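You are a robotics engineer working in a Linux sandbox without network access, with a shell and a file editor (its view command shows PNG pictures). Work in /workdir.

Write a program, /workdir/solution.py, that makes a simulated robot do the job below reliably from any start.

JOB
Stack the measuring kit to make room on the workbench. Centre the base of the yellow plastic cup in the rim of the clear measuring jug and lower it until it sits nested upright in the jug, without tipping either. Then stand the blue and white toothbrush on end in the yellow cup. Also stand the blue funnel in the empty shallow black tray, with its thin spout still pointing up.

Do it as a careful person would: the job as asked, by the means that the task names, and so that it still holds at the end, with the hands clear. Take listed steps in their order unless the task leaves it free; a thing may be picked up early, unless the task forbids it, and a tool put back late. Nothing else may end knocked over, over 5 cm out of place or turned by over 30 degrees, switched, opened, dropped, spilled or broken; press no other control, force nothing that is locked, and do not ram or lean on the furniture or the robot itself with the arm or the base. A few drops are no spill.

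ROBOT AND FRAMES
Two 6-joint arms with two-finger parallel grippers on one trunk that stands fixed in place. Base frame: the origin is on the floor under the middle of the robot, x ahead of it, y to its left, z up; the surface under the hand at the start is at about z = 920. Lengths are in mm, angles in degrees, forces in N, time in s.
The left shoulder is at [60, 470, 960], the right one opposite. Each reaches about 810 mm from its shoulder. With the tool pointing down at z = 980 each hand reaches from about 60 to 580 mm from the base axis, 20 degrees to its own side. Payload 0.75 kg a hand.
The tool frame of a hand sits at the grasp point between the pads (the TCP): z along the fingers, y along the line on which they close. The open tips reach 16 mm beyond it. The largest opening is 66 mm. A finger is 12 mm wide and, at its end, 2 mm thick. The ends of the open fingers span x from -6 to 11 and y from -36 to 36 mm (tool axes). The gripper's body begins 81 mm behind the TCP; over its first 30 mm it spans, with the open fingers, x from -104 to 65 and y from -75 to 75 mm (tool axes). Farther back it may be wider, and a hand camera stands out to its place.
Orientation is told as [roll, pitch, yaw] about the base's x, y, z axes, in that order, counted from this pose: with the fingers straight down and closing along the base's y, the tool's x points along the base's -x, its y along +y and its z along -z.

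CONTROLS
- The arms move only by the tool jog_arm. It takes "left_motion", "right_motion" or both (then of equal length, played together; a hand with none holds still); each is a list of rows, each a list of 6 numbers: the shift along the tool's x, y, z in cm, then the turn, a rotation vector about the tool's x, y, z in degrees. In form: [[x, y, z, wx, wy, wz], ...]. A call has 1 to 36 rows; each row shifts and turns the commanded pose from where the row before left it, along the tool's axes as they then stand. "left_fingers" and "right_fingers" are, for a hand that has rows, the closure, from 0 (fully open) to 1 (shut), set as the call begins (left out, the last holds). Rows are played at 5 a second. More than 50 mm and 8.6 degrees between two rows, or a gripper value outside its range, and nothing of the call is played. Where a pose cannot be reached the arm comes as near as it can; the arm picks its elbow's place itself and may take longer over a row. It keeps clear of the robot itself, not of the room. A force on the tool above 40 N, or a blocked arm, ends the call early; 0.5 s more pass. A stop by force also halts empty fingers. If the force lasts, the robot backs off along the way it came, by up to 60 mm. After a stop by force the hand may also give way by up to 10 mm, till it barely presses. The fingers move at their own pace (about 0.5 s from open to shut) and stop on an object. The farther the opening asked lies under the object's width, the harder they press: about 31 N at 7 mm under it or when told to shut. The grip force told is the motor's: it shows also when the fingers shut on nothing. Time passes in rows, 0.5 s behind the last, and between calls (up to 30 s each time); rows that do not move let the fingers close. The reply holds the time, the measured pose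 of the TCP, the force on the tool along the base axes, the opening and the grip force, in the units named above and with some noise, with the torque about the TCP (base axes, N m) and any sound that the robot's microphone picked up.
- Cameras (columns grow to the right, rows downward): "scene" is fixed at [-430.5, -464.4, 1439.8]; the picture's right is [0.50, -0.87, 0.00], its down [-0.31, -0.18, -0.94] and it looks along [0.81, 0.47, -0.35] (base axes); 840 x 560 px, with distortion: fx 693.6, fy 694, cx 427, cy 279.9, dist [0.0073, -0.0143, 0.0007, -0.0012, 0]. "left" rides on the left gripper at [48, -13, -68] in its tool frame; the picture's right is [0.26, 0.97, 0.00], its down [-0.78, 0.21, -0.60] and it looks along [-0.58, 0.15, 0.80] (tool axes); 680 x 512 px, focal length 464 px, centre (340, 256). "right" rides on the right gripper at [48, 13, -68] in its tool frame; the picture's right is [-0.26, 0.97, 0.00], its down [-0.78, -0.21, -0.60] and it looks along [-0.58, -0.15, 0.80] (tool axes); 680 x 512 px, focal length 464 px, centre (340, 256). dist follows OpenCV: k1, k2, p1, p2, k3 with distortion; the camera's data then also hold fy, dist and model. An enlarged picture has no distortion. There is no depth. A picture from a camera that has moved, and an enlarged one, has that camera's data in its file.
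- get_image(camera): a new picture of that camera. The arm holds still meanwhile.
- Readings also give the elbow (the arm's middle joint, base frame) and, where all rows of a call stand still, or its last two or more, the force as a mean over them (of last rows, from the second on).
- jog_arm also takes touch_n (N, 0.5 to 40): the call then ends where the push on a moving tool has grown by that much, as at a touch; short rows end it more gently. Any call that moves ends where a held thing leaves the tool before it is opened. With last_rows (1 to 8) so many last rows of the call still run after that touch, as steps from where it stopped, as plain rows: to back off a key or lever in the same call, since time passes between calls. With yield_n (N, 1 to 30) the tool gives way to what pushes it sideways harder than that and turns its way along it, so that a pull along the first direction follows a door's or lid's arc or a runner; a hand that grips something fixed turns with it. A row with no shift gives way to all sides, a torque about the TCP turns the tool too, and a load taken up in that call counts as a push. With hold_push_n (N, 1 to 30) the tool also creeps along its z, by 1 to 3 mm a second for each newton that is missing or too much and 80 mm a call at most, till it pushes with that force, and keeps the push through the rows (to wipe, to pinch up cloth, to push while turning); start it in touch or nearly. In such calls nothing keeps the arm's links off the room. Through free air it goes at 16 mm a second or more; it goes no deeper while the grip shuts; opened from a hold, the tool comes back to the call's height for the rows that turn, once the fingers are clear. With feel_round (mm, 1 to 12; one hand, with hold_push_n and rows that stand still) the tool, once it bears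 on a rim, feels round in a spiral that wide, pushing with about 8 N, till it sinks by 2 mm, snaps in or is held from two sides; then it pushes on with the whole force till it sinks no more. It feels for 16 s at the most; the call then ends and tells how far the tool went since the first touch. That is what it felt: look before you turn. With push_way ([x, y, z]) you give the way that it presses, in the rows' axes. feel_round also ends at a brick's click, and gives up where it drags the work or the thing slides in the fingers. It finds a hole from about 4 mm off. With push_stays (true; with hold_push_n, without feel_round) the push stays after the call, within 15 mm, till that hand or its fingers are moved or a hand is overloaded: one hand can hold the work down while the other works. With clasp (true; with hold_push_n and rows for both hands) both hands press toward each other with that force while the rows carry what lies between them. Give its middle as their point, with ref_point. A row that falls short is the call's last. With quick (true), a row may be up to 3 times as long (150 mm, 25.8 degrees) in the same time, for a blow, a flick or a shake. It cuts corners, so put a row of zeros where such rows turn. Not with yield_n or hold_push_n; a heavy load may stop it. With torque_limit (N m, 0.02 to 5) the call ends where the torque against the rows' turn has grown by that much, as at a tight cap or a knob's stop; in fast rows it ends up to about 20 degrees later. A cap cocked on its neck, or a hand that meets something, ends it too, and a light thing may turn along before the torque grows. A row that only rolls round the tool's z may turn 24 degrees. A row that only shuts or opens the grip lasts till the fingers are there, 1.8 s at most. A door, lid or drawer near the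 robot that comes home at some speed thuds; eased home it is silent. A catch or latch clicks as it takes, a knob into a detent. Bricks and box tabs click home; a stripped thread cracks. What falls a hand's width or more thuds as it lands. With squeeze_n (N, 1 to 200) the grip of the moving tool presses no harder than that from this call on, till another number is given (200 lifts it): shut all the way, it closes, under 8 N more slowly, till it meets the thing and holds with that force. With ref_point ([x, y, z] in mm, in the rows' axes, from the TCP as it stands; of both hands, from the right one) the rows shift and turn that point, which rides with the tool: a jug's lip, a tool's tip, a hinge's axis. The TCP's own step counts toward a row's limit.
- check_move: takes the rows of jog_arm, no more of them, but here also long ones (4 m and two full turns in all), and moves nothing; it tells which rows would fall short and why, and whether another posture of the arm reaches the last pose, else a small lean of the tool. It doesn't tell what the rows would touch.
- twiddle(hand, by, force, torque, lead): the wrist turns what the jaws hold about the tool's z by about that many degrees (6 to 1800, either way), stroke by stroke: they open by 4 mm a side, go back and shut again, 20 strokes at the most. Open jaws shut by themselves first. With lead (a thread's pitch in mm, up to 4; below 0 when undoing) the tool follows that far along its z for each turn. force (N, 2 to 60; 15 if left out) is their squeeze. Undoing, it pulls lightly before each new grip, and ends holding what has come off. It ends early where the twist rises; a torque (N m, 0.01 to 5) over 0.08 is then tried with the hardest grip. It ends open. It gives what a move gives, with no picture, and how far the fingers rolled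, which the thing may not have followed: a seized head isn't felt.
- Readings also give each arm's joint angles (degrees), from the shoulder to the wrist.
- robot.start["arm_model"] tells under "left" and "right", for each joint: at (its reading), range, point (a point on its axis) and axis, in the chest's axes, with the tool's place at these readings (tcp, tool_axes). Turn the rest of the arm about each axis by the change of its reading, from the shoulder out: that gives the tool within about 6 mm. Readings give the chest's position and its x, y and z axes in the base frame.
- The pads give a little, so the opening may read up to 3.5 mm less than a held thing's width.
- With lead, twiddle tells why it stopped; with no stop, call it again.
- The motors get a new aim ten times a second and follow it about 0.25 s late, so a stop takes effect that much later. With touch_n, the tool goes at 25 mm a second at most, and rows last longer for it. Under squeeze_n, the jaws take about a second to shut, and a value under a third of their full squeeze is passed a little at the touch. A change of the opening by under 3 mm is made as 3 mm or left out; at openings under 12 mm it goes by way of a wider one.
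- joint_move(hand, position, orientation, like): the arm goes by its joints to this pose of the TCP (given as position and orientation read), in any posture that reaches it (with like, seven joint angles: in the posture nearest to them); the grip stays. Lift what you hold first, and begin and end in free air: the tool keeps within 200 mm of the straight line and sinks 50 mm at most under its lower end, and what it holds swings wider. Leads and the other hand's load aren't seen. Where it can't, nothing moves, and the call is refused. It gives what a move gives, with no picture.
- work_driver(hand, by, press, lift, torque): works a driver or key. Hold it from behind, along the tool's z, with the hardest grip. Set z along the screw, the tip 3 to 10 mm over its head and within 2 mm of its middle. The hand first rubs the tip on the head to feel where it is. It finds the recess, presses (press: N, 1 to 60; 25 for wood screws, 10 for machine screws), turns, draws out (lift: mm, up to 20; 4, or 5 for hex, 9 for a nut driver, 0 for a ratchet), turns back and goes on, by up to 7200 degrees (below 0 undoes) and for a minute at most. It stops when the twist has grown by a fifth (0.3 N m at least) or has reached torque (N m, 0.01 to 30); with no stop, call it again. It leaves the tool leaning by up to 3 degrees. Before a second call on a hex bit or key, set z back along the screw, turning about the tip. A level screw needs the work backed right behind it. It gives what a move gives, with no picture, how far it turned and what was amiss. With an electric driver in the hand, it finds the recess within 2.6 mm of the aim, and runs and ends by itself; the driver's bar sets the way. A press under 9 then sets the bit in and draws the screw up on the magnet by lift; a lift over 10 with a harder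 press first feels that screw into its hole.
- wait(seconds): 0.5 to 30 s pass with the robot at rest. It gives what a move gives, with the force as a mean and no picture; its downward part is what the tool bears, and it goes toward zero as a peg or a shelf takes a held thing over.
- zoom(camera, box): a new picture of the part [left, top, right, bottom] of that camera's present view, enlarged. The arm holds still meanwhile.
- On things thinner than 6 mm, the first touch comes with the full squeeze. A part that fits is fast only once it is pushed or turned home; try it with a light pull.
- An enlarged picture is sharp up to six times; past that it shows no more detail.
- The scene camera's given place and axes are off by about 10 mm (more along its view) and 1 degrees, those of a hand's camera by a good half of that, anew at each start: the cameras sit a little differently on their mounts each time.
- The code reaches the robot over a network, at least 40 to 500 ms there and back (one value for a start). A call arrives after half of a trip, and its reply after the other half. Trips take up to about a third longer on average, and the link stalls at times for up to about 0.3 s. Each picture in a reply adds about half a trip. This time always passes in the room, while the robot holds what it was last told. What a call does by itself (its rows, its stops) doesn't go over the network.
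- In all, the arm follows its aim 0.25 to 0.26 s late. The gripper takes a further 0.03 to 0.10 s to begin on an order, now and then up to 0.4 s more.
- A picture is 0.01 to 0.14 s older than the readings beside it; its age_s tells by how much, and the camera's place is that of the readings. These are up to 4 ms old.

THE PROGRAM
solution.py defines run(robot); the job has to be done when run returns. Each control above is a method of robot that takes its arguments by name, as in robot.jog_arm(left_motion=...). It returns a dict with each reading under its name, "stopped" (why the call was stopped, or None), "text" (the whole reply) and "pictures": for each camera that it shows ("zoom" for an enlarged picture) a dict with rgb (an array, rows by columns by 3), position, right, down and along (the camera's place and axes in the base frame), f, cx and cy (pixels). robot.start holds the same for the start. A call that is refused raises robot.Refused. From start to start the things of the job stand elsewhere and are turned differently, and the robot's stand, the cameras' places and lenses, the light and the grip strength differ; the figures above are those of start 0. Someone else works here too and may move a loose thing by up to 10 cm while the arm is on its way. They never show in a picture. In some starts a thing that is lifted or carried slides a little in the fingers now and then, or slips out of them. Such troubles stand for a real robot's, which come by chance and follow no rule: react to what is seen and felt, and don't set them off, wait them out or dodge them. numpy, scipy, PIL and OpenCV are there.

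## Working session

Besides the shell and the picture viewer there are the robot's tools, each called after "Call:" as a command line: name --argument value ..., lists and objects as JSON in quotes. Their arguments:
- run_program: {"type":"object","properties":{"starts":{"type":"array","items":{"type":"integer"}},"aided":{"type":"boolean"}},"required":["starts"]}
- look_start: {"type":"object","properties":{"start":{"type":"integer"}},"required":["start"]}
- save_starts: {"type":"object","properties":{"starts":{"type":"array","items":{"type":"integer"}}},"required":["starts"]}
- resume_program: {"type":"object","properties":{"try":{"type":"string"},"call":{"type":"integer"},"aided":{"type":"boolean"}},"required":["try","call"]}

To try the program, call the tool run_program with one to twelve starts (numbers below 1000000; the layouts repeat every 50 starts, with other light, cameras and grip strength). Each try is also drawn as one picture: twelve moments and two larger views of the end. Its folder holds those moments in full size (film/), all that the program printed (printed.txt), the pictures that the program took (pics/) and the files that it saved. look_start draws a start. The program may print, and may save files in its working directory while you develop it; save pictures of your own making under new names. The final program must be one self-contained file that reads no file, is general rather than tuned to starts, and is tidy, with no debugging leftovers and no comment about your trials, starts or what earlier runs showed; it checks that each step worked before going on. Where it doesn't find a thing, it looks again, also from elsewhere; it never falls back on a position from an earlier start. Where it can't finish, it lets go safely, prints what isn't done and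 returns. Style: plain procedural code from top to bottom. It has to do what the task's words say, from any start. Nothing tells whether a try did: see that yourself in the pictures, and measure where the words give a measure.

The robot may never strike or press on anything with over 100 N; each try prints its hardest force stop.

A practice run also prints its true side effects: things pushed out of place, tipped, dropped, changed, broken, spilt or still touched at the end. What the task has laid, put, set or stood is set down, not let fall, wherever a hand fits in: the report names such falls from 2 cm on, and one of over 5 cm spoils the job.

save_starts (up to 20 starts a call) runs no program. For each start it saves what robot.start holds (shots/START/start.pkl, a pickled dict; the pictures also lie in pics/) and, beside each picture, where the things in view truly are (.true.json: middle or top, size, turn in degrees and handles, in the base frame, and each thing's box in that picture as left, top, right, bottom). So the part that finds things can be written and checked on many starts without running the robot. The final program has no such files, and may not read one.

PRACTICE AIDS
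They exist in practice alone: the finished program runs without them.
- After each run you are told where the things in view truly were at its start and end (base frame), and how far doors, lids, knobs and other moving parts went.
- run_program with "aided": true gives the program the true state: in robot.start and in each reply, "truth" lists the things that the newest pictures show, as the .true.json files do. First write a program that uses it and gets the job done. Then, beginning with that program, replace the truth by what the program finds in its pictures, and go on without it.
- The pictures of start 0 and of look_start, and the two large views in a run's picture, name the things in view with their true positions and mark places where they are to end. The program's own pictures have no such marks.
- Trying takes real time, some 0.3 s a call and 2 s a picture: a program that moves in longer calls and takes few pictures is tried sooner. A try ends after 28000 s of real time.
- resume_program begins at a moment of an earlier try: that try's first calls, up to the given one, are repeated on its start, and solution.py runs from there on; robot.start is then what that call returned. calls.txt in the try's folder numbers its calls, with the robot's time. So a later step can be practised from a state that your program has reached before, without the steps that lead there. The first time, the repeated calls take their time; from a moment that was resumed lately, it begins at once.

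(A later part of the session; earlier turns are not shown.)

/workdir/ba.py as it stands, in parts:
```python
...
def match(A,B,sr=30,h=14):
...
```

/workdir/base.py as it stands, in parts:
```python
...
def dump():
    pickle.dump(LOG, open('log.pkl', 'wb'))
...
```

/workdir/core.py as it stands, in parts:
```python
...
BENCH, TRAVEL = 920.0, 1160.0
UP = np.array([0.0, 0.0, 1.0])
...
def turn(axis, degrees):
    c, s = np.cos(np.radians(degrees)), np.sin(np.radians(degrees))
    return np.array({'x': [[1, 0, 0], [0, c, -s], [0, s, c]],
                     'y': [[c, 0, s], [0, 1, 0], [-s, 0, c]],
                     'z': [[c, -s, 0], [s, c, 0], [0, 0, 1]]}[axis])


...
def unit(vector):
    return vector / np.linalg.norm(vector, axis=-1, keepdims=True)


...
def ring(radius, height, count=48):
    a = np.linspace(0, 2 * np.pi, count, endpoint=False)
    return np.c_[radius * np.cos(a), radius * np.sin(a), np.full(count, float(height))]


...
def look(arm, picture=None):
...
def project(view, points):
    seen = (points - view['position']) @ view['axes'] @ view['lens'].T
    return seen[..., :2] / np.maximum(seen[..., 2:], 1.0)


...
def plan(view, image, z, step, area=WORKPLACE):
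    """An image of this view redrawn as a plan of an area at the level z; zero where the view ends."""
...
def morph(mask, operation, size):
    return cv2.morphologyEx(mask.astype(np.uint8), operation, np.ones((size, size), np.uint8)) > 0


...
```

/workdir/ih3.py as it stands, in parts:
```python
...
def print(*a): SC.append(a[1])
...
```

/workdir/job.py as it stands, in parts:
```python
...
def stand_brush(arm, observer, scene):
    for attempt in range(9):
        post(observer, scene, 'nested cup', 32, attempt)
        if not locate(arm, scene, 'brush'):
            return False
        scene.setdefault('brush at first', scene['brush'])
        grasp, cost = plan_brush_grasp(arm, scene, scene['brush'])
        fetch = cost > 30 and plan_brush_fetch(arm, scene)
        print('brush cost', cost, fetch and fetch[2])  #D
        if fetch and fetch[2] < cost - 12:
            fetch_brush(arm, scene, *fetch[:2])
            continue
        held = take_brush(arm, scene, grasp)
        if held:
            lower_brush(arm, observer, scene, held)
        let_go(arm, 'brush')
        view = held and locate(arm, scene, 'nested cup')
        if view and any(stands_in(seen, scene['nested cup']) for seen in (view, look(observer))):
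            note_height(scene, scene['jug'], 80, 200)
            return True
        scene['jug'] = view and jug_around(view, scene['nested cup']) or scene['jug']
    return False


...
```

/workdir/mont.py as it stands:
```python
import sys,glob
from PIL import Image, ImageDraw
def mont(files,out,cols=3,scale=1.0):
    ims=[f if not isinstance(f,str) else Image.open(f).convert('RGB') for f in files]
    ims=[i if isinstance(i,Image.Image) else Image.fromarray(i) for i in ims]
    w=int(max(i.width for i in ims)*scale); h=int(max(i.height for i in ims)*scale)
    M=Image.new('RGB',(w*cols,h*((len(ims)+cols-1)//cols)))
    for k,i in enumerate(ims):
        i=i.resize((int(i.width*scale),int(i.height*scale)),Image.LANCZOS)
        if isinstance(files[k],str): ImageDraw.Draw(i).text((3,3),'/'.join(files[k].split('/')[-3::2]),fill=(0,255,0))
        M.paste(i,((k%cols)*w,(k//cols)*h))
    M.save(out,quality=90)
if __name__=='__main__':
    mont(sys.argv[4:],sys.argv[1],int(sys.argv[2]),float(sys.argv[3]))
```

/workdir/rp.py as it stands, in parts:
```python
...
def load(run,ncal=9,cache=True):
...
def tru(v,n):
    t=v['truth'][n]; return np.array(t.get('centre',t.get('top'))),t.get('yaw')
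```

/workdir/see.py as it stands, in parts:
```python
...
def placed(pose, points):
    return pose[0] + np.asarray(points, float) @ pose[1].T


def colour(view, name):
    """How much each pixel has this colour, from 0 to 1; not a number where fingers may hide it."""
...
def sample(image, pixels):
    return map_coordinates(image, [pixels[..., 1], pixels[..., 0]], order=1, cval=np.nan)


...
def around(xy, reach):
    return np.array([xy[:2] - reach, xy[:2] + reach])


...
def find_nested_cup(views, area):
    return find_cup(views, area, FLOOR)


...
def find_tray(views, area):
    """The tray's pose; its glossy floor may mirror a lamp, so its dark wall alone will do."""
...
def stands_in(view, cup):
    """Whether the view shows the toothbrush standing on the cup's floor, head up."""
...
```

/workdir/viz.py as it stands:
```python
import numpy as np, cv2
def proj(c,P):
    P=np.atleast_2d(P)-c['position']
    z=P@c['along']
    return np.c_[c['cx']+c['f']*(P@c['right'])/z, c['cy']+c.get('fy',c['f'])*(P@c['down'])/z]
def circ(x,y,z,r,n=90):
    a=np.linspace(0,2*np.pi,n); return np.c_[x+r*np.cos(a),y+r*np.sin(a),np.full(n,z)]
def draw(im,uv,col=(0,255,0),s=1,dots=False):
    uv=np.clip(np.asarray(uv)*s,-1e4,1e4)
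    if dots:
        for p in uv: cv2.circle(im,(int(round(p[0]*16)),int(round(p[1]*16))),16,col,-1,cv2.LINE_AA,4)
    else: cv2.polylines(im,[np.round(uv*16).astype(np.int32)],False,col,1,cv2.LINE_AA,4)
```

```bash
cd /workdir && cat see.py; cat dev.py sab.py lg.py show.py rp.py
```

```text
# ---------------------------------------------------------------- the things

def lathe(*profile):
    return np.vstack([ring(radius, height) for radius, height in profile])


def rounded_box(length, width, corner, heights):
    arc = ring(corner, 0, 32) @ turn('z', 5).T
    return np.vstack([arc + np.sign(arc) * [length / 2 - corner, width / 2 - corner, 0] + [0, 0, z] for z in heights])


# Each thing is a list of convex parts (colour, points), along its z; the brush's origin is its middle.
CUP = [('yellow', lathe((27.5, 0), (29.3, 2), (37.5, 99), (37, 100)))]
BRUSH = [('blue', lathe((7, -71), (7.5, -45), (7, -25), (5.3, -1))),
         ('white', lathe((2, -95), (5, -92), (6.3, -85), (7, -71))),
         ('white', lathe((5.2, -1), (3.7, 45)))]
FUNNEL = [('blue', lathe((57.5, 0), (57, 3), (8.5, 71))), ('blue', lathe((7.5, 90), (6, 124.5)))]
TRAY = [('grey', rounded_box(170, 160, 12, [18]))]
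JUG_HEIGHT, FLOOR = 145.0, 4.0


def placed(pose, points):
    return pose[0] + np.asarray(points, float) @ pose[1].T


def colour(view, name):
    """How much each pixel has this colour, from 0 to 1; not a number where fingers may hide it."""
    if name not in view:
        red, yellow, bright = hues(view)
        amount = {'yellow': np.minimum((yellow - 1.5 * red - 0.14) / 0.28, (yellow - 0.45) / 0.2),
                  'blue': (0.25 - yellow - red) / 0.7,
                  'white': np.minimum((0.62 - np.abs(red + yellow)) / 0.48, (bright - 90) / 50),
                  'grey': np.minimum((0.62 - np.abs(red + yellow)) / 0.35, (190 - bright) / 30)}[name]
        amount = np.clip(amount, 0, 1)
        black = morph(morph((bright < 62) & (amount < 0.5), cv2.MORPH_OPEN, 5), cv2.MORPH_DILATE, 5)
        view[name] = np.where(view['arm']['fingers'] if view['gap'] > 60 else black, np.nan, amount)
    return view[name]


def sample(image, pixels):
    return map_coordinates(image, [pixels[..., 1], pixels[..., 0]], order=1, cval=np.nan)


def outline_marks(view, name, points, pose, reach):
    """Spots on a part's outline, their outward normals, and the colour edges found near them."""
    pixels = project(view, placed(pose, points))
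    hull = cv2.convexHull(pixels.astype(np.float32), returnPoints=False)[:, 0]
    corners = np.r_[hull, hull[:1]]
    lengths = np.r_[0, np.cumsum(np.linalg.norm(np.diff(pixels[corners], axis=0), axis=1))]
    at = np.interp(np.linspace(0, lengths[-1], int(np.clip(lengths[-1] / 6, 12, 200)), endpoint=False),
                   lengths, np.arange(len(corners)))
    k, part = at.astype(int), (at % 1)[:, None]
    spots = points[corners[k]] * (1 - part) + points[corners[k + 1]] * part
    normals = unit(pixels[corners[k + 1]] - pixels[corners[k]] + 1e-9)[:, ::-1] * [1, -1]
    start, offsets = project(view, placed(pose, spots)), np.arange(-reach, reach + 0.1, 0.5)
    lines = start[:, None] + offsets[:, None] * normals[:, None]
    drop = sum(sample(colour(view, name), lines - d * normals[:, None]) * np.sign(d) for d in (-3, -1, 1, 3)) / 2
    best = np.argmax(np.nan_to_num(drop) - 0.2 * np.abs(offsets) / reach, axis=1)
    found = drop[np.arange(len(best)), best] > 0.35
    shown = np.isfinite(drop[:, len(offsets) // 2])
    return view, spots[found], normals[found], lines[np.arange(len(best)), best][found], shown.sum()


def fit(thing, pose, views, spread, frame=None, reaches=(30, 12, 4)):
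    """Fit a thing's outline to views. spread: how far it may shift along and turn about the axes of frame.

    Returns the pose, the number of outline spots that agree, and their share of those in sight."""
    pivot, axes = frame or (pose[0], np.eye(3))

    def moved(x):
        swing = rotation(axes @ (x[3:] * spread[3:]))
        return pivot + axes @ (x[:3] * spread[:3]) + swing @ (pose[0] - pivot), swing @ pose[1]

    def errors(x, marks, scale):
        now = moved(x)
        apart = [np.sum((project(view, placed(now, spots)) - edges) * normals, axis=1)
                 for view, spots, normals, edges, _ in marks]
        return np.r_[x, softened(np.concatenate([[]] + apart) / scale)]

    x = np.zeros(6)
    for reach in reaches:
        marks = [outline_marks(view, name, points, moved(x), reach) for view in views for name, points in thing
                 if np.min((placed(moved(x), points) - view['position']) @ view['axes'][:, 2]) > 15]
        x = least_squares(errors, x, args=(marks, 1 + reach / 5), max_nfev=15).x
    agree = np.sum(np.abs(errors(x, marks, 2.5)[6:]) < 1)
    return moved(x), agree, agree / max(sum(mark[4] for mark in marks), 1)


def around(xy, reach):
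    return np.array([xy[:2] - reach, xy[:2] + reach])


def evidence(views, name, height, step, area):
    """A plan of the level at this height: positive where the views show the colour, else negative."""
    return sum(plan(view, np.nan_to_num(2 * colour(view, name) - 1), BENCH + height, step, area) for view in views)


def stencil(reach, step, yaw=0):
    """How far each cell in a square of the plan lies from its middle, along and across the heading yaw."""
    cells = np.arange(-(reach // step), reach // step + 1) * step
    return np.tensordot(turn('z', -yaw)[:2, :2], np.meshgrid(cells, cells, indexing='ij'), 1)


def matched(image, kernel):
    return cv2.filter2D(image.astype(np.float32), -1, (kernel / np.abs(kernel).sum()).astype(np.float32),
                        borderType=cv2.BORDER_CONSTANT)


def best_place(scores, step, area):
    """Which of these plans holds the best score, where, and that score."""
    k, i, j = np.unravel_index(np.argmax(scores), np.shape(scores))
    return k, area[0] + np.array([i, j]) * step, scores[k][i, j]


def find_round(thing, discs, views, area, floor, lift):
    """The pose of an upright round thing, about lift off its floor, given discs (radius, height) inside it."""
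    distance, patch = np.hypot(*stencil(60, 3)), np.ones((15, 15), np.uint8)
    score = sum(matched(cv2.morphologyEx(evidence(views, thing[0][0], height, 3, area), cv2.MORPH_CLOSE, patch),
                        distance < radius) for radius, height in discs)
    start = on_bench(best_place([score], 3, area)[1], floor), np.eye(3)
    pose, agree, share = fit(thing, start, views, [30, 30, lift, 0, 0, 0], reaches=(45, 20, 8, 4))
    return pose if agree > 25 and share > 0.45 else None


def find_cup(views, area, floor=0.0):
    return find_round(CUP, [(27, 5), (31, 50), (35, 97)], views, area, floor, 0)


def find_nested_cup(views, area):
    return find_cup(views, area, FLOOR)


def find_funnel(views, area):
    """The funnel's pose, with its x towards the tab on its rim."""
    pose = find_round(FUNNEL, [(55, 2), (28, 40)], views, area, 0.0, 3)
    if pose is None:
        return None
    blue = 0
    for view in views:
        spout = cv2.convexHull(project(view, placed(pose, lathe((12, 70), (11, 130)))).astype(np.int32))
        image = cv2.fillConvexPoly(2 * colour(view, 'blue') - 1, spout, 0)
        blue += sum(np.nan_to_num(sample(image, project(view, placed(pose, ring(radius, 2, 120))))) for radius in (63, 67, 71))
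    return pose[0], turn('z', 3 * np.argmax(sum(np.roll(blue, k) for k in range(-2, 3))))


def refit(name, pose, view):
    """A thing's fit in a close view; the funnel may be propped up on one side."""
    if name == 'brush':
        return fit(BRUSH, pose, [view], [5, 5, 0, 0, 0, 3])
    fits = [fit(CUP if name == 'cup' else FUNNEL, pose, [view], [5, 5, 2, 0, 0, 0])]
    if name == 'funnel' and fits[0][2] < 0.6:
        fits += [fit(FUNNEL, (pose[0], rotation(8 * heading(yaw)) @ pose[1]), [view], [5, 5, 3, 3, 3, 0])
                 for yaw in range(0, 360, 60)]
    return max(fits, key=lambda found: found[1])


def find_tray(views, area):
    """The tray's pose; its glossy floor may mirror a lamp, so its dark wall alone will do."""
    grey, yaws, scores = evidence(views, 'grey', 10, 4, area), range(0, 180, 6), []
    for yaw in yaws:
        along, across = np.abs(stencil(140, 4, yaw))
        outside = np.maximum(along - 85, across - 80)
        whole, wall = matched(grey, np.abs(outside + 21) < 19), matched(grey, np.abs(outside + 5) < 4)
        scores.append(np.minimum(np.maximum(whole, wall), -matched(grey, np.abs(outside - 10) < 8)))
    k, xy, _ = best_place(scores, 4, area)
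    fits = [fit(TRAY, (on_bench(xy), turn('z', yaws[k] + quarter)), views, [20, 20, 0, 0, 0, 10], reaches=(16, 8, 4))
            for quarter in (0, 90)]
    pose, agree, share = max(fits, key=lambda found: found[1])
    return pose if agree > 50 and share > 0.5 else None


def tray_outline(view, tray):
    """How many spots of the tray's outline the view shows where they would be."""
    return len(outline_marks(view, *TRAY[0], tray, 3)[1])


def in_tray(view, funnel):
    """Whether the funnel's rim and tab lie within the tray's walls, as seen from above in this view."""
    tray = find_tray([view], around(funnel[0], 200))
    edge = placed(funnel, np.vstack([ring(57.5, 0), [(74, -7, 0), (74, 7, 0)]]))
    print('in tray', tray and np.abs((edge - tray[0]) @ tray[1]).max(axis=0), funnel[0][2])  #D
    return bool(tray) and (np.abs((edge - tray[0]) @ tray[1])[:, :2] < [81, 76]).all()


def find_brush(views, area):
    """The lying toothbrush's pose, with its z towards the head."""
    blue, white = (np.maximum(evidence(views, name, 8, 2.5, area), -0.3) for name in ('blue', 'white'))
    yaws, scores = range(0, 360, 6), []
    for yaw in yaws:
        along, across = stencil(100, 2.5, yaw)
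        line = ((np.abs(across) < 5) * 2.0 - (np.abs(np.abs(across) - 17) < 5)) * (np.abs(along) < 93)
        on_grip = np.abs(along + 35) < 35
        grip, rest = matched(blue, line * on_grip), matched(white, line * ~on_grip)
        scores.append(grip + rest + np.minimum(grip, 2 * rest))
    k, xy, _ = best_place(scores, 2.5, area)
    start = on_bench(xy, 5), turn('z', yaws[k]) @ turn('y', 90)
    pose, agree, share = fit(BRUSH, start, views, [10, 10, 0, 0, 0, 6], reaches=(12, 6, 3))
    return pose if agree > 25 and share > 0.5 else None


def shades(view):
    """The picture's log brightness; not a number where fingers may hide it."""
    return cv2.GaussianBlur(np.log(view['rgb'].mean(axis=2) + 15), (0, 0), 0.8) + 0 * colour(view, 'blue')


def circle_score(views, radius, width, height, step, area):
    """A plan of how well the edges in the views follow a level circle centred there."""
    edges = 0
    for view in views:
        grey = plan(view, shades(view), BENCH + height, step, area)
        grey[grey < 2.7] = np.nan
        slope = np.nan_to_num(cv2.Sobel(grey, -1, 0, 1) + 1j * cv2.Sobel(grey, -1, 1, 0)) / (8 * step)
        edges = edges + slope ** 2 / (np.abs(slope) ** 2 + 0.008 ** 2)
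    x, y = stencil(radius + 3 * width, step)
    kernel = np.exp(-0.5 * ((np.hypot(x, y) - radius) / width) ** 2 + 2j * np.arctan2(y, x))
    return matched(edges.real, kernel.real) + matched(edges.imag, kernel.imag)


def find_jug(views, area):
    """The clear jug's pose, from the circles of its rim and its floor."""
    rim, floor = circle_score(views, 58.5, 1.4, JUG_HEIGHT, 0.8, area), circle_score(views, 49, 1.6, 3, 0.8, area)
    score = np.sqrt(np.maximum(rim, 0) * np.maximum(floor, 0))
    _, xy, best = best_place([score], 0.8, area)
    cv2.circle(score, tuple(int(cell) for cell in (xy - area[0])[::-1] / 0.8), 22, 0, -1)
    return (on_bench(xy), np.eye(3)) if best > max(0.34, 1.25 * score.max()) else None


def jug_around(view, cup):
    """The pose of the jug if its rim is seen round this cup, which hides its floor."""
    area = around(cup[0], 90)
    score = circle_score([view], 58.5, 1.4, JUG_HEIGHT, 0.8, area)
    _, xy, best = best_place([score], 0.8, area)
    return (on_bench(xy), np.eye(3)) if best > 0.48 and np.linalg.norm(xy - cup[0][:2]) < 26 else None


def stands_in(view, cup):
    """Whether the view shows the toothbrush standing on the cup's floor, head up."""
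    feet = placed(cup, np.vstack([ring(0, 8, 1), ring(7, 8, 6), ring(14, 8, 12), ring(21, 8, 18)]))
    ways = unit(placed(cup, np.vstack([ring(r, 104, int(1.5 * r)) for r in (16, 23, 29)]))[:, None] - feet)
    shown = []
    for name, lengths in (('blue', np.arange(45, 90, 5)), ('white', np.arange(100, 160, 5))):
        spots = feet[:, None] + ways[:, :, None] * lengths[:, None]
        amounts = sample(colour(view, name), project(view, spots))
        shown.append(np.nansum(amounts, axis=2) / (np.isfinite(amounts).sum(axis=2) + 1))
    print('stands', np.max(np.minimum(*shown)))  #D
    return np.max(np.minimum(*shown)) > 0.35


def map_heights(views):
    """A plan of the lowest level through which some view sees the bench or a pale thing on it."""
    heights = np.full(((WORKPLACE[1] - WORKPLACE[0]) / 5).astype(int), 300, np.float32)
    for view in views:
        low = morph((wood_mask(view) | (hues(view)[2] > 140)) & ~view['arm']['fingers'], cv2.MORPH_OPEN, 9)
        for level in range(0, 260, 20):
            clear = plan(view, low, BENCH + level, 5) > 0.99
            heights[clear] = np.minimum(heights[clear], level)
    heights[:np.argmax(np.mean(heights == 0, axis=1) > 0.7) + 10] = 0
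    return cv2.dilate(heights, np.ones((7, 7), np.uint8))


# ---- development wrapper
import pickle, time, traceback
_run = run
LOG = []
WATCHED = ('plastic cup', 'jug^', 'measuring jug', 'cleaning toothbrush', 'funnel', 'draining tray')
_print = print
_F = []
def print(*a):
    if not _F: _F.append(open('dev.txt', 'w'))
    _print('[%d]' % (len(LOG) - 1), *a, file=_F[0], flush=True)
    if str(a[0]).startswith('NOT'): _print(*a)
class _Rec:
    def __init__(s, robot):
        s._r = robot; s.start = robot.start; s.Refused = robot.Refused; s.truth = {}; s._t(robot.start); LOG.append(('start', None, robot.start))
    def _t(s, r):
        for t in r.get('truth') or []:
            n = t['name'] + ('^' if 'top' in t else ''); o = s.truth.get(n); s.truth[n] = t
            if n in WATCHED and (o is None or o.get('centre') != t.get('centre') or o.get('top') != t.get('top') or o.get('tilt') != t.get('tilt')):
                if o is not None: print('      T', n, t.get('centre', t.get('top')), 'tilt', t.get('tilt'), 'yaw', t.get('yaw'))
    def __getattr__(s, n):
        def f(**k):
            r = getattr(s._r, n)(**k); LOG.append((n, k, r)); s._t(r); return r
        return f
def run(robot):
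    np.set_printoptions(suppress=True, linewidth=200, precision=1)
    try: _run(_Rec(robot))
    except Exception: print(traceback.format_exc()); raise
    finally:
        for n, k, r in LOG[1:]:
            for p in r.get('pictures', {}).values(): p['rgb'] = cv2.imencode('.png', p['rgb'])[1]
        pickle.dump(LOG, open('log.pkl', 'wb'))

# ---- test only: let the held thing go at a random moment of its carry
_play, _pinch = play, pinch
_rng = np.random.default_rng()
SAB = dict([('cup', _rng.integers(1, 55)) if _rng.random() < P_CUP else ('brush', _rng.integers(34, 46))], funnel=_rng.integers(14, 26))
HOLD = {}
def pinch(arm, scene, name):
    HOLD[arm['hand']] = None
    held = _pinch(arm, scene, name); HOLD[arm['hand']] = held and name
    return held
def play(arm, path, gap=None, learn=True, slack=False):
    name = HOLD.get(arm['hand'])
    if name in SAB and gap is None and holds(arm, name):
        SAB[name] -= len(path)
        if SAB[name] < 0:
            _play(arm, path[:max(len(path) + SAB.pop(name), 1)])
            print('SABOTAGE', name, tip(arm))
            q = [arm['q'] + arm['offset']] * 5
            _play(arm, q, arm['gap'] + 10, False, True); _play(arm, q, 0, False, True)
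            return False
    return _play(arm, path, gap, learn, slack)
import sys,re
run=sys.argv[1]; lo,hi=(int(sys.argv[2]),int(sys.argv[3])) if len(sys.argv)>2 else (0,9999)
for l in open(f'runs/{run}/dev.txt'):
    m=re.match(r'\[(\d+)\]',l)
    if not m or lo<=int(m[1])<=hi: print(re.sub(r'(\d\.\d\d)\d+',r'\1',re.sub(r'\s+',' ',l.replace('cleaning tooth','').replace('plastic ','').replace('.0,',',').replace('.0]',']')))[:150])
from rp import *
def show(run,calls=None,out='v/a.jpg',cols=4,scale=.6,arms=None,V=None):
    if V is None: arms,V=load(run)
    vs=sorted(V['right'][9:]+V['left'][9:],key=lambda v:v['call'])
    ims=[]
    for v in vs:
        if calls is None or calls(v['call']):
            im=u8(v).copy(); cv2.putText(im,'%d %s'%(v['call'],v['arm']['hand']),(8,500),0,1,(0,255,0),2); ims.append(im)
    mont(ims,out,cols,scale); return len(ims)
if __name__=='__main__':
    rs=[tuple(map(int,a.split('-'))) for a in sys.argv[2:]]
    print(show(sys.argv[1],lambda c:any(r[0]<=c<=r[-1] for r in rs)))
"""offline: rebuild calibrated views from a run's log"""
import pickle,sys,os
exec(open('/workdir/core.py').read())
if os.path.exists('/workdir/see.py'): exec(open('/workdir/see.py').read())
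from viz import draw
from mont import mont
np.set_printoptions(suppress=True,linewidth=200,precision=1)
def load(run,ncal=9,cache=True):
    L=pickle.load(open(f'/workdir/runs/{run}/log.pkl','rb'))
    class R: start=L[0][2]
    arms={h:new_arm(R,h) for h in ('right','left')}; V={'right':[],'left':[]}; T={}
    for k,(n,a,r) in enumerate(L):
        for t in r.get('truth') or []: T[t['name']+('^' if 'top' in t else '')]=t
        for h,arm in arms.items():
            if h+'_position' in r: take_readings(arm,r)
            if h in r.get('pictures',{}):
                p=r['pictures'][h]
                if p['rgb'].ndim<3: p['rgb']=cv2.imdecode(p['rgb'],1)
                v=look(arm,p); v['truth']=dict(T); v['call']=k; v['both']={g:(b['q'].copy(),b['read'],b['gap']) for g,b in arms.items()}; V[h].append(v)
    f=f'/workdir/runs/{run}/cal.pkl'; C=pickle.load(open(f,'rb')) if cache and os.path.exists(f) else {}
    for h,arm in arms.items():
        if len(V[h])>=ncal:
            arm['views']=V[h][:ncal]
            if h in C: find_fingers(arm); arm['offset'],arm['mount'],arm['left']=C[h]
            else: arm['left']=calibrate(arm); C[h]=(arm['offset'],arm['mount'],arm['left'])
            for v in V[h]: place_view(arm,v)
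    if len(C)==2:
        C['link']=link(arms['right'],arms['left'])
        for h,arm in arms.items():
            for v in V[h]: place_view(arm,v)
    arms['right']['link']=C.get('link')
    pickle.dump(C,open(f,'wb'))
    return arms,V
def u8(v): return np.clip(v['rgb'],0,255).astype(np.uint8)
def loop(P): return np.r_[P,P[:1]]

S8=[0,1,2,3,5,7,9,11,13,15,16,17]
def tru(v,n):
    t=v['truth'][n]; return np.array(t.get('centre',t.get('top'))),t.get('yaw')
```

```bash
cd /workdir && ls runs/014_start115 runs/014_start115/film | head -40; cat runs/014_start115/dev.txt | cut -c1-200 | head -90
```

```text
runs/014_start115:
calls.txt
dev.txt
film
film.png
log.pkl
pics
printed.txt
solution.py

runs/014_start115/film:
00_0s.png
01_18s.png
02_43s.png
03_69s.png
04_104s.png
05_130s.png
06_169s.png
07_201s.png
08_254s.png
09_303s.png
10_393s.png
11_455s.png
[16] cal [ 0.  -0.3  0.3  1.7  0.8 -0.4] [-0.9  4.6  6.4 -0.1  0.3 -0.4]
[32] cal [ 0.   0.3 -0.5  0.5  0.1  2. ] [ 5.5  3.7  2.1 -0.6  0.2 -0.7]
[38] post jug [-0.8  0.   0. ]
[40]       T plastic cup [582.0, -315.0, 970.0] tilt 0 yaw 15.0
[41]       T plastic cup [607.0, -308.0, 970.0] tilt 0 yaw 14.0
[41] close cup 0 0.0 [0. 0. 0.] 0.0
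[41] the cup is not where it was
[50] post jug [ 0.  -1.6  0. ]
[53] close cup 97 0.99 [-0.3 -0.6  1.6] 0.0
[57] close cup 48 1.04 [-0.   0.  -0.6] 0.0
[61]       T plastic cup [606.0, -308.0, 992.0] tilt 0 yaw 14.0
[62] in hand 1 43 1.08 [ 19.1 -27.3  96.7] [-10.2  -4.9 -56.2] was [ 18.2 -28.   97. ] [ -9.9  -4.5 -56.3] gap 2.5
[63]       T plastic cup [613.0, -304.0, 1171.0] tilt 22 yaw 14.0
[64]       T plastic cup [398.0, -140.0, 1127.0] tilt 2 yaw 9.0
[65] in hand 1 44 1.02 [ 16.  -27.8  98.5] [ -8.5  -4.5 -56.5] was [ 19.1 -27.3  96.7] [-10.2  -4.9 -56.2] gap 1.8
[66]       T plastic cup [398.0, -139.0, 1127.0] tilt 2 yaw 9.0
[66] watch jug None True
[66] the jug is not where it was
[67]       T plastic cup [439.0, -269.0, 1129.0] tilt 1 yaw 8.0
[68]       T plastic cup [439.0, -270.0, 1130.0] tilt 1 yaw 8.0
[68] peek [ 0.  -1.6  0. ]
[69]       T plastic cup [397.0, -147.0, 1125.0] tilt 1 yaw 9.0
[70] in hand 1 43 1.05 [ 18.8 -28.  102.5] [-10.   -4.4 -56.2] was [ 16.  -27.8  98.5] [ -8.5  -4.5 -56.5] gap 1.8
[71] watch jug None True
[71] the jug is not where it was
[72]       T plastic cup [397.0, -142.0, 1020.0] tilt 1 yaw 8.0
[73] in hand 1 51 1.04 [ 20.6 -27.4 112.6] [ -9.9  -4.9 -56.2] was [ 18.8 -28.  102.5] [-10.   -4.4 -56.2] gap 1.8
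[74]       T plastic cup [399.0, -144.0, 989.0] tilt 5 yaw 9.0
[75]       T plastic cup [400.0, -143.0, 977.0] tilt 8 yaw 9.0
[75] down [-0.  -0.6  1.7]
[76]       T plastic cup [398.0, -143.0, 976.0] tilt 5 yaw 6.0
[77]       T plastic cup [392.0, -140.0, 974.0] tilt 0 yaw 7.0
[83] post nested cup [-1.3  2.3  0. ]
[85] brush cost 29.082683329650564 False
[89] close brush 104 0.87 [-1.4 -1.   0. ] 90.0
[92] close brush 100 0.72 [-0.3  0.3  0. ] 90.0
[97] brush down [ 0.1 -0.5  0.8] 14.999999999999996
[98] brush up [-0.2 -0.6  0.9]
[99]       T cleaning toothbrush [392.0, -366.0, 928.0] tilt 0 yaw 99.0
[100]       T cleaning toothbrush [391.0, -366.0, 946.0] tilt 0 yaw 99.0
[101]       T cleaning toothbrush [390.0, -365.0, 1195.0] tilt 6 yaw 99.0
[102]       T cleaning toothbrush [392.0, -164.0, 1164.0] tilt 67 yaw 109.0
[102] SABOTAGE brush [ 384.6 -140.7 1201. ]
[103]       T cleaning toothbrush [394.0, -103.0, 1056.0] tilt 149 yaw 109.0
[109] stands 0.5659504670363206
[111] in tray None 922.5238423960092
[115] post tray [1.8 5.  0. ]
[118] close funnel 80 0.74 [0.  1.4 0.6] 0.0
[120] close funnel 69 0.63 [ 1.6 -0.7 -1.4] 0.0
[123]       T funnel [548.0, 392.0, 983.0] tilt 0 yaw 108.0
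[124]       T funnel [549.0, 393.0, 1002.0] tilt 0 yaw 108.0
[125]       T funnel [549.0, 393.0, 1003.0] tilt 0 yaw 108.0
[125] in hand 1 93 0.68 [ 21.3   1.7 104.6] [-11.1  -0.8 -56.2] was [ 23.    1.  103.5] [-12.6  -0.3 -55.9] gap 16.2
[126]       T funnel [548.0, 393.0, 1037.0] tilt 0 yaw 108.0
[127]       T funnel [506.0, 253.0, 1036.0] tilt 1 yaw 114.0
[127] SABOTAGE funnel [ 512.1  242.2 1064.7]
[128]       T funnel [507.0, 250.0, 982.0] tilt 0 yaw 114.0
[135] in tray [ 59.2 196.    3.7] 923.7411269351124
[139] post tray [-1.4  5.2  0. ]
[142] close funnel 66 0.61 [ 0.   1.3 -0.2] 0.0
[146] close funnel 65 0.62 [ 1.2 -0.6  0. ] 0.0
[150]       T funnel [507.0, 250.0, 983.0] tilt 0 yaw 115.0
[151]       T funnel [505.0, 251.0, 1002.0] tilt 1 yaw 115.0
[152] in hand 1 86 0.68 [ 21.7   1.3 106.4] [-11.2  -0.5 -56.2] was [ 22.8   0.6 103.6] [-12.5  -0.2 -55.9] gap 15.8
[153]       T funnel [505.0, 251.0, 1030.0] tilt 1 yaw 116.0
[154]       T funnel [464.0, 114.0, 1023.0] tilt 2 yaw 123.0
[155] watch tray [0. 0. 0.] True
[156] in hand 1 86 0.54 [ 22.6  -0.2 109.8] [ -8.7   0.3 -56.6] was [ 21.7   1.3 106.4] [-11.2  -0.5 -56.2] gap 15.5
[156] putting the funnel back
[157]       T funnel [476.0, 102.0, 1143.0] tilt 22 yaw 122.0
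[158]       T funnel [514.0, 245.0, 1148.0] tilt 16 yaw 114.0
[159]       T funnel [507.0, 251.0, 1007.0] tilt 2 yaw 116.0
[160]       T funnel [507.0, 251.0, 982.0] tilt 0 yaw 116.0
[164] in tray None 923.5350836224395
[168] post tray [4.1 7.2 0. ]
[171] close funnel 67 0.62 [-0.3  1.4  0.1] 0.0
[174] close funnel 67 0.64 [ 1.4 -0.7 -1.2] 0.0
[179]       T funnel [507.0, 251.0, 983.0] tilt 0 yaw 116.0
[180]       T funnel [507.0, 251.0, 1001.0] tilt 0 yaw 116.0
[181] in hand 1 91 0.72 [ 23.6   0.8 105.7] [-11.4  -0.3 -56.2] was [ 25.2   0.  103.5] [-13.    0.2 -55.8] gap 15.8
[182]       T funnel [507.0, 249.0, 1036.0] tilt 0 yaw 116.0
[183]       T funnel [462.0, 115.0, 1032.0] tilt 1 yaw 121.0
[184] watch tray [ 0.9 -1.4  0. ] False
[185] in hand 1 106 0.62 [ 25.   -0.1 102.2] [-10.2   0.1 -56.4] was [ 23.6   0.8 105.7] [-11.4  -0.3 -56.2] gap 15.8
[186]       T funnel [467.0, 113.0, 1005.0] tilt 2 yaw 120.0
[187]       T funnel [467.0, 114.0, 986.0] tilt 0 yaw 121.0
[187] down [ 0.  -0.1  3.2]
[192] in tray [63.6 61.7  5.3] 925.3298874546922
[195] done: the cup nested in the jug
[195] done: the toothbrush stood in the cup
```

View /workdir/runs/014_start115/film.png

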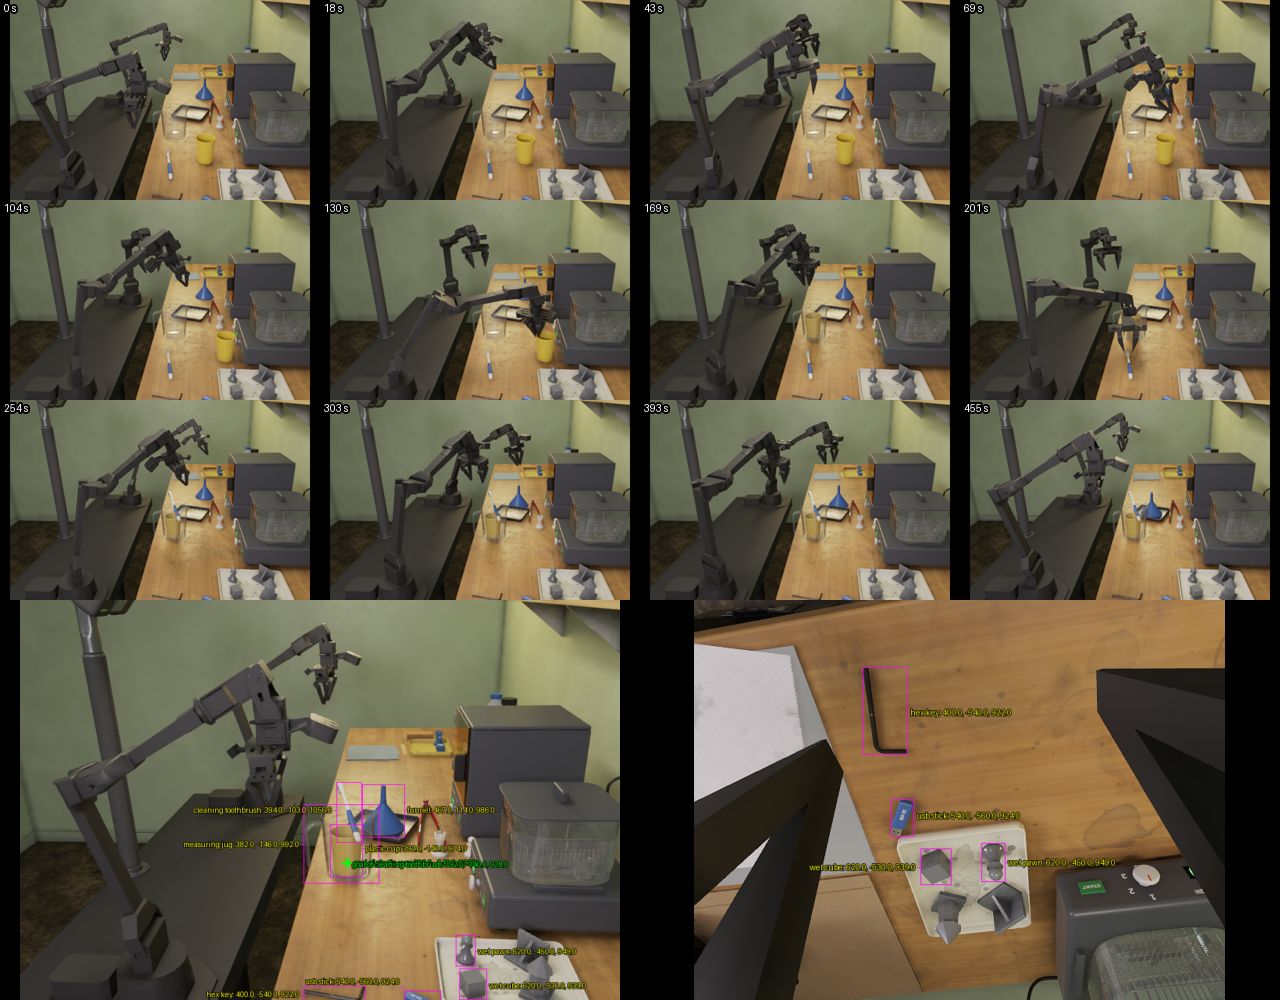

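```bash
cd /workdir && python show.py 014_start115 100-110 && for r in 014_start116 014_start55 014_start102; do echo == $r; grep -v "T funnel\|T plastic" runs/$r/dev.txt | grep -n "brush\|stands\|SABOT" | cut -c1-150 | head -40; done
```

```text
2
== 014_start116
12:[70] brush cost 28.76441235077749 False
13:[74] close brush 97 0.84 [1.5 1.5 0. ] 90.0
14:[76] close brush 96 0.74 [2.7 1.5 0. ] 90.0
15:[82] brush down [-0.3  0.9 -0.2] 20.00000000000001
16:[83] brush up [-1.1  0.3  0. ]
17:[84]       T cleaning toothbrush [464.0, -426.0, 929.0] tilt 2 yaw 34.0
18:[85]       T cleaning toothbrush [463.0, -425.0, 944.0] tilt 3 yaw 34.0
19:[86]       T cleaning toothbrush [466.0, -424.0, 1177.0] tilt 33 yaw 39.0
20:[87]       T cleaning toothbrush [528.0, -199.0, 1190.0] tilt 82 yaw 69.0
22:[88] brush in hand 0.88 [-44.1   0.8  28.5] [ 53.9   0.  -19.5] was [-39.5   0.8  28. ] [ 53.8   0.  -19.7] gap 8.3
23:[89]       T cleaning toothbrush [528.0, -200.0, 1190.0] tilt 82 yaw 69.0
24:[89] SABOTAGE brush [ 538.  -196.7 1237.7]
25:[90]       T cleaning toothbrush [532.0, -192.0, 1015.0] tilt 62 yaw 68.0
27:[113] stands 0.9
33:[133] SABOTAGE funnel [ 523.1  232.9 1058.4]
45:[188] done: the toothbrush stood in the cup
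== 014_start55
12:[67] brush cost 1.9676796065493791 False
13:[71] close brush 95 0.89 [-0.5  0.   0. ] 90.0
14:[74] close brush 84 0.76 [-0.7  0.3  0. ] 90.0
15:[76] brush down [ 0.4 -0.7  0.8] 25.000000000000004
16:[77] brush up [ 0.2 -0.8  0.9]
17:[78]       T cleaning toothbrush [353.0, -371.0, 929.0] tilt 1 yaw 134.0
18:[79]       T cleaning toothbrush [353.0, -371.0, 945.0] tilt 1 yaw 134.0
19:[80]       T cleaning toothbrush [351.0, -368.0, 1199.0] tilt 2 yaw 135.0
20:[81]       T cleaning toothbrush [391.0, -63.0, 1184.0] tilt 79 yaw 92.0
21:[81] SABOTAGE brush [ 389.3  -50.  1229. ]
22:[82]       T cleaning toothbrush [367.0, -49.0, 1011.0] tilt 113 yaw 151.0
23:[88] stands 0.886158561706543
29:[107] SABOTAGE funnel [ 453.3  125.3 1057.1]
32:[118] done: the toothbrush stood in the cup
== 014_start102
18:[89] brush cost 11.672096641006991 False
19:[92] close brush 113 0.97 [-0.2 -0.4  0. ] 90.0
20:[95] close brush 53 0.91 [-0.7 -0.3  0. ] 90.0
21:[101] brush down [-0.1  1.5  3.4] 24.99999999999999
22:[102] brush up [-0.3  1.6  3.8]
23:[103]       T cleaning toothbrush [454.0, -349.0, 928.0] tilt 6 yaw 8.0
24:[104]       T cleaning toothbrush [455.0, -349.0, 953.0] tilt 6 yaw 8.0
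25:[105]       T cleaning toothbrush [464.0, -346.0, 1165.0] tilt 41 yaw 5.0
26:[106]       T cleaning toothbrush [555.0, -130.0, 1191.0] tilt 84 yaw 10.0
28:[107] brush in hand 0.83 [45.2 -1.8 41.8] [-52.7   0.2 -22.5] was [45.8 -1.8 34.9] [-52.4   0.2 -23.2] gap 7.7
29:[108]       T cleaning toothbrush [546.0, -136.0, 1175.0] tilt 83 yaw 30.0
31:[109] brush in hand 0.91 [45.8 -1.8 40.7] [-53.1   0.2 -21.4] was [45.2 -1.8 41.8] [-52.7   0.2 -22.5] gap 7.7
32:[110]       T cleaning toothbrush [547.0, -139.0, 1161.0] tilt 83 yaw 30.0
33:[110] SABOTAGE brush [ 556.1 -140.7 1209.4]
34:[111]       T cleaning toothbrush [562.0, -133.0, 1014.0] tilt 61 yaw 30.0
35:[116] stands 0.9
42:[145] SABOTAGE funnel [ 521.7  197.5 1055.4]
54:[185] done: the toothbrush stood in the cup
```

View /workdir/v/a.jpg

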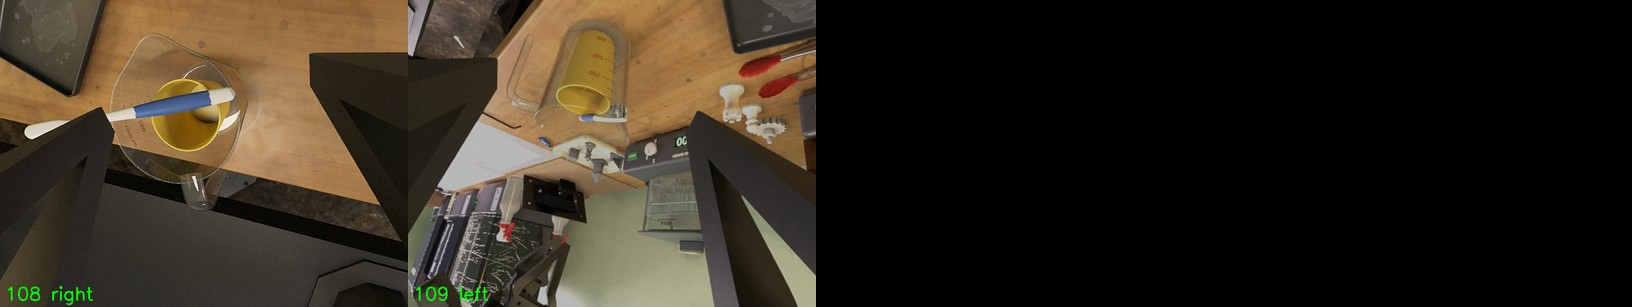

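```bash
cd /workdir && ls runs | tr '\n' ' '; grep -h "stands" runs/01[0-4]*/dev.txt | awk '{print $3}' | cut -c1-4 | sort | tr '\n' ' '
```

```text
002_start0 003_start0 004_start0 004_start12 004_start3 005_start3 006_start12 007_start0 008_start0 008_start1 008_start11 008_start13 008_start15 008_start16 008_start17 008_start2 008_start3 008_start5 008_start7 008_start9 009_start1 010_start0 010_start2 010_start3 010_start4 010_start5 010_start6 011_start15 011_start16 011_start17 011_start2 011_start5 011_start6 011_start7 011_start9 012_start1 012_start10 012_start11 012_start12 012_start13 012_start14 012_start17 012_start18 012_start19 012_start3 012_start54 012_start8 013_start50 013_start51 013_start53 013_start55 013_start56 013_start57 013_start58 013_start59 013_start60 013_start62 013_start64 013_start69 014_start102 014_start104 014_start107 014_start111 014_start113 014_start115 014_start116 014_start117 014_start55 014_start64 0.0 0.0 0.0 0.0 0.0 0.0 0.0 0.0 0.0 0.0 0.0 0.0 0.0 0.0 0.0 0.0 0.0 0.0 0.0 0.0 0.0 0.0 0.0 0.0 0.0 0.0 0.00 0.00 0.53 0.56 0.59 0.69 0.71 0.73 0.73 0.75 0.76 0.76 0.78 0.80 0.80 0.80 0.80 0.80 0.80 0.81 0.82 0.84 0.85 0.85 0.86 0.86 0.87 0.87 0.87 0.88 0.88 0.89 0.89 0.89 0.89 0.9 0.9 0.9 0.9 0.9 
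```

```bash
cd /workdir && cat > st.py <<'EOF'
from rp import *
import re,glob
from multiprocessing import Pool
def one(d):
    run=d.split('/')[1]; out=[]
    calls=[int(re.match(r'\[(\d+)\]',l)[1]) for l in open(d) if ' stands ' in l]
    if not calls: return out
    arms,V=load(run)
    seen=set()
    for c in calls:
        v=[v for v in V['right'] if v['call']<=c][-1]
        if v['call'] in seen: continue
        seen.add(v['call'])
        s=[v for v in V['left'] if v['call']==c]
        t,_=tru(v,'plastic cup'); cup=find_nested_cup([v],around(t,100))
        b=v['truth']['cleaning toothbrush']
        out.append((run,c,cup,b,[{k:w[k] for k in ('rgb','lens','position','axes','gap')}|dict(arm=dict(fingers=w['arm']['fingers'])) for w in [v]+s]))
    return out
if __name__=='__main__':
    with Pool(4) as p: R=sum(p.map(one,sorted(glob.glob('runs/01[0-4]*/dev.txt'))),[])
    pickle.dump(R,open('stands.pkl','wb')); print(len(R))
EOF
nproc; time python st.py 2>&1 | tail -5
```

```text
2
52
real	0m52.193s
user	1m37.812s
sys	0m4.386s
```

```bash
cd /workdir && cat > st2.py <<'EOF'
from rp import *
R=pickle.load(open('stands.pkl','rb'))
import builtins
ims=[]
def sc(view,cup):
    feet = placed(cup, np.vstack([ring(0, 8, 1), ring(7, 8, 6), ring(14, 8, 12), ring(21, 8, 18)]))
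    ways = unit(placed(cup, np.vstack([ring(r, 104, int(1.5 * r)) for r in (16, 23, 29)]))[:, None] - feet)
    shown = []
    for name, lengths in (('blue', np.arange(45, 90, 5)), ('white', np.arange(100, 160, 5))):
        spots = feet[:, None] + ways[:, :, None] * lengths[:, None]
        amounts = sample(colour(view, name), project(view, spots))
        shown.append(np.nansum(amounts, axis=2) / (np.isfinite(amounts).sum(axis=2) + 1))
    return np.minimum(*shown)
for run,c,cup,b,vs in R:
    if cup is None: print(run,c,'no cup'); continue
    v=vs[0]
    bl=np.nan_to_num(plan(v,np.nan_to_num(colour(v,'blue')),BENCH+104,1,around(cup[0],60)))>0.5
    P=np.argwhere(morph(bl,cv2.MORPH_OPEN,3)).astype(np.float32)
    ext=2*cv2.minEnclosingCircle(P)[1] if len(P) else 0
    print(run,c,b['centre'][2],b['tilt'],[round(float(sc(w,cup).max()),2) for w in vs],len(P),round(ext))
EOF
python st2.py
```

```text
011_start15 102 1022.0 81 [0.74, 0.01] 117 14
011_start16 112 1022.0 80 [0.78, 0.01] 206 25
011_start17 83 928.0 11 [0.0, 0.0] 0 0
011_start2 98 1014.0 65 [0.89, 0.18] 458 45
011_start6 100 1022.0 78 [0.75, 0.03] 85 13
011_start7 98 1022.0 81 [0.8, 0.0] 113 15
011_start9 113 1022.0 80 [0.76, 0.09] 125 18
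012_start1 113 1022.0 77 [0.88, 0.13] 139 20
012_start10 89 1022.0 81 [0.59, 0.12] 52 9
012_start11 99 1013.0 86 [0.81, 0.22] 48 9
012_start12 97 1022.0 78 [0.74, 0.19] 98 14
012_start13 96 1011.0 109 [0.54, 0.24] 9 3
012_start14 112 1022.0 79 [0.87, 0.02] 195 24
012_start17 107 928.0 0 [0.0, 0.0] 0 0
012_start17 135 1014.0 64 [0.9, 0.05] 384 40
012_start18 90 928.0 11 [0.0, 0.0] 0 0
012_start18 121 1022.0 79 [0.85, 0.13] 118 16
012_start19 100 1022.0 80 [0.77, 0.16] 106 16
012_start3 94 1022.0 79 [0.72, 0.03] 84 13
012_start54 96 1021.0 78 [0.87, 0.1] 109 15
012_start8 112 1022.0 77 [0.81, 0.03] 138 19
013_start50 91 927.0 96 [0.0, 0.01] 0 0
013_start50 152 1012.0 106 [0.9, 0.06] 259 41
013_start51 114 928.0 0 [0.0, 0.0] 0 0
013_start51 142 1022.0 77 [0.85, 0.06] 150 22
013_start53 105 928.0 0 [0.0, 0.0] 0 0
013_start53 136 1022.0 78 [0.7, 0.05] 92 15
013_start55 86 928.0 0 [0.0, 0.0] 0 0
013_start55 118 1022.0 78 [0.87, 0.01] 202 25
013_start56 93 928.0 11 [0.0, 0.0] 0 0
013_start56 125 1022.0 79 [0.86, 0.0] 144 18
013_start57 86 928.0 0 [0.0, 0.0] 0 0
013_start57 114 1022.0 77 [0.82, 0.03] 88 14
013_start58 129 1021.0 76 [0.9, 0.01] 256 33
013_start62 86 928.0 11 [0.0, 0.0] 0 0
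013_start62 109 928.0 11 [0.0, 0.0] 0 0
013_start62 138 1022.0 79 [0.81, 0.0] 183 23
013_start64 108 1022.0 78 [0.8, 0.16] 131 19
013_start69 107 1022.0 78 [0.87, 0.0] 175 22
014_start102 116 1014.0 61 [0.9, 0.19] 430 44
014_start104 114 928.0 0 [0.0, 0.0] 0 0
014_start104 151 1022.0 81 [0.83, 0.03] 147 18
014_start107 137 928.0 0 [0.0, 0.0] 0 0
014_start107 199 1022.0 78 [0.8, 0.0] 103 15
014_start111 104 1014.0 63 [0.9, 0.07] 218 31
014_start113 96 1014.0 62 [0.9, 0.1] 340 38
014_start115 109 1056.0 149 [0.57, 0.0] 1187 84
014_start116 113 1015.0 62 [0.76, 0.03] 393 41
014_start117 130 1014.0 63 [0.9, 0.16] 350 42
014_start55 88 1011.0 113 [0.89, 0.0] 384 45
014_start64 102 928.0 0 [0.0, 0.0] 0 0
014_start64 137 1021.0 75 [0.89, 0.11] 160 24
```

```bash
cd /workdir && cp job.py job_v3.py && cp see.py see_v3.py && cp core.py core_v3.py && python - <<'EOF'
s=open('see.py').read()
s=s.replace('''    """Whether the view shows the toothbrush standing on the cup's floor, head up."""
''','''    """Whether a view from above shows the toothbrush standing on the cup's floor, head up and its grip end on."""
''')
s=s.replace('''    print('stands', np.max(np.minimum(*shown)))  #D
    return np.max(np.minimum(*shown)) > 0.35
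''','''    grip_area = plan(view, colour(view, 'blue') > 0.5, BENCH + 104, 1, around(cup[0], 60)).sum()
    print('stands', np.max(np.minimum(*shown)), grip_area)  #D
    return np.max(np.minimum(*shown)) > 0.35 and grip_area < 780
''')
open('see.py','w').write(s)
s=open('job.py').read()
s=s.replace("if view and any(stands_in(seen, scene['nested cup']) for seen in (view, look(observer))):","if view and stands_in(view, scene['nested cup']):")
open('job.py','w').write(s)
EOF
cat > t.py <<'EOF'
from rp import *
exec(open('job.py').read())
R=pickle.load(open('stands.pkl','rb'))
import builtins
P=[]
print=lambda *a:P.append(a)
res=[(r,c,bool(stands_in(vs[0],cup)),round(float(P[-1][2])),b['centre'][2]) for r,c,cup,b,vs in R]
builtins.print([x for x in res if x[2]!=(1005<x[4]<1025)], sorted(x[3] for x in res))
print=builtins.print
arms,V=load('014_start115'); arm=arms['left']
v=[v for v in V['left'] if v['call']==156][0]
print(v['q'],v['tool'])
t,y=tru(v,'draining tray'); tray=find_tray([w for w in V['left'] if w['call']<140][-3:],around(t,200)); print(t,y,tray)
f,fy=tru(v,'funnel')
held=(np.array([22.6,-.2,109.8]),None)
fun=(f-63*UP,turn('z',fy))
for k in ('tab',):
    print(v['truth']['funnel'])
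EOF
python t.py; sed -n 150,162p runs/014_start115/calls.txt | cut -c1-200
```

```text
stands 0.7356564044952393 117.4668
150 344.0 s jog_arm
151 345.9 s jog_arm
152 346.3 s get_image
153 348.8 s jog_arm
154 352.9 s jog_arm
155 353.3 s get_image
156 354.2 s get_image
157 357.2 s jog_arm
158 360.3 s jog_arm
159 363.2 s jog_arm
160 365.9 s jog_arm
161 367.9 s jog_arm
162 370.8 s jog_armTraceback (most recent call last):
  File "/workdir/t.py", line 7, in <module>
    res=[(r,c,bool(stands_in(vs[0],cup)),round(float(P[-1][2])),b['centre'][2]) for r,c,cup,b,vs in R]
                                                     ~^^^^
IndexError: list index out of range
```

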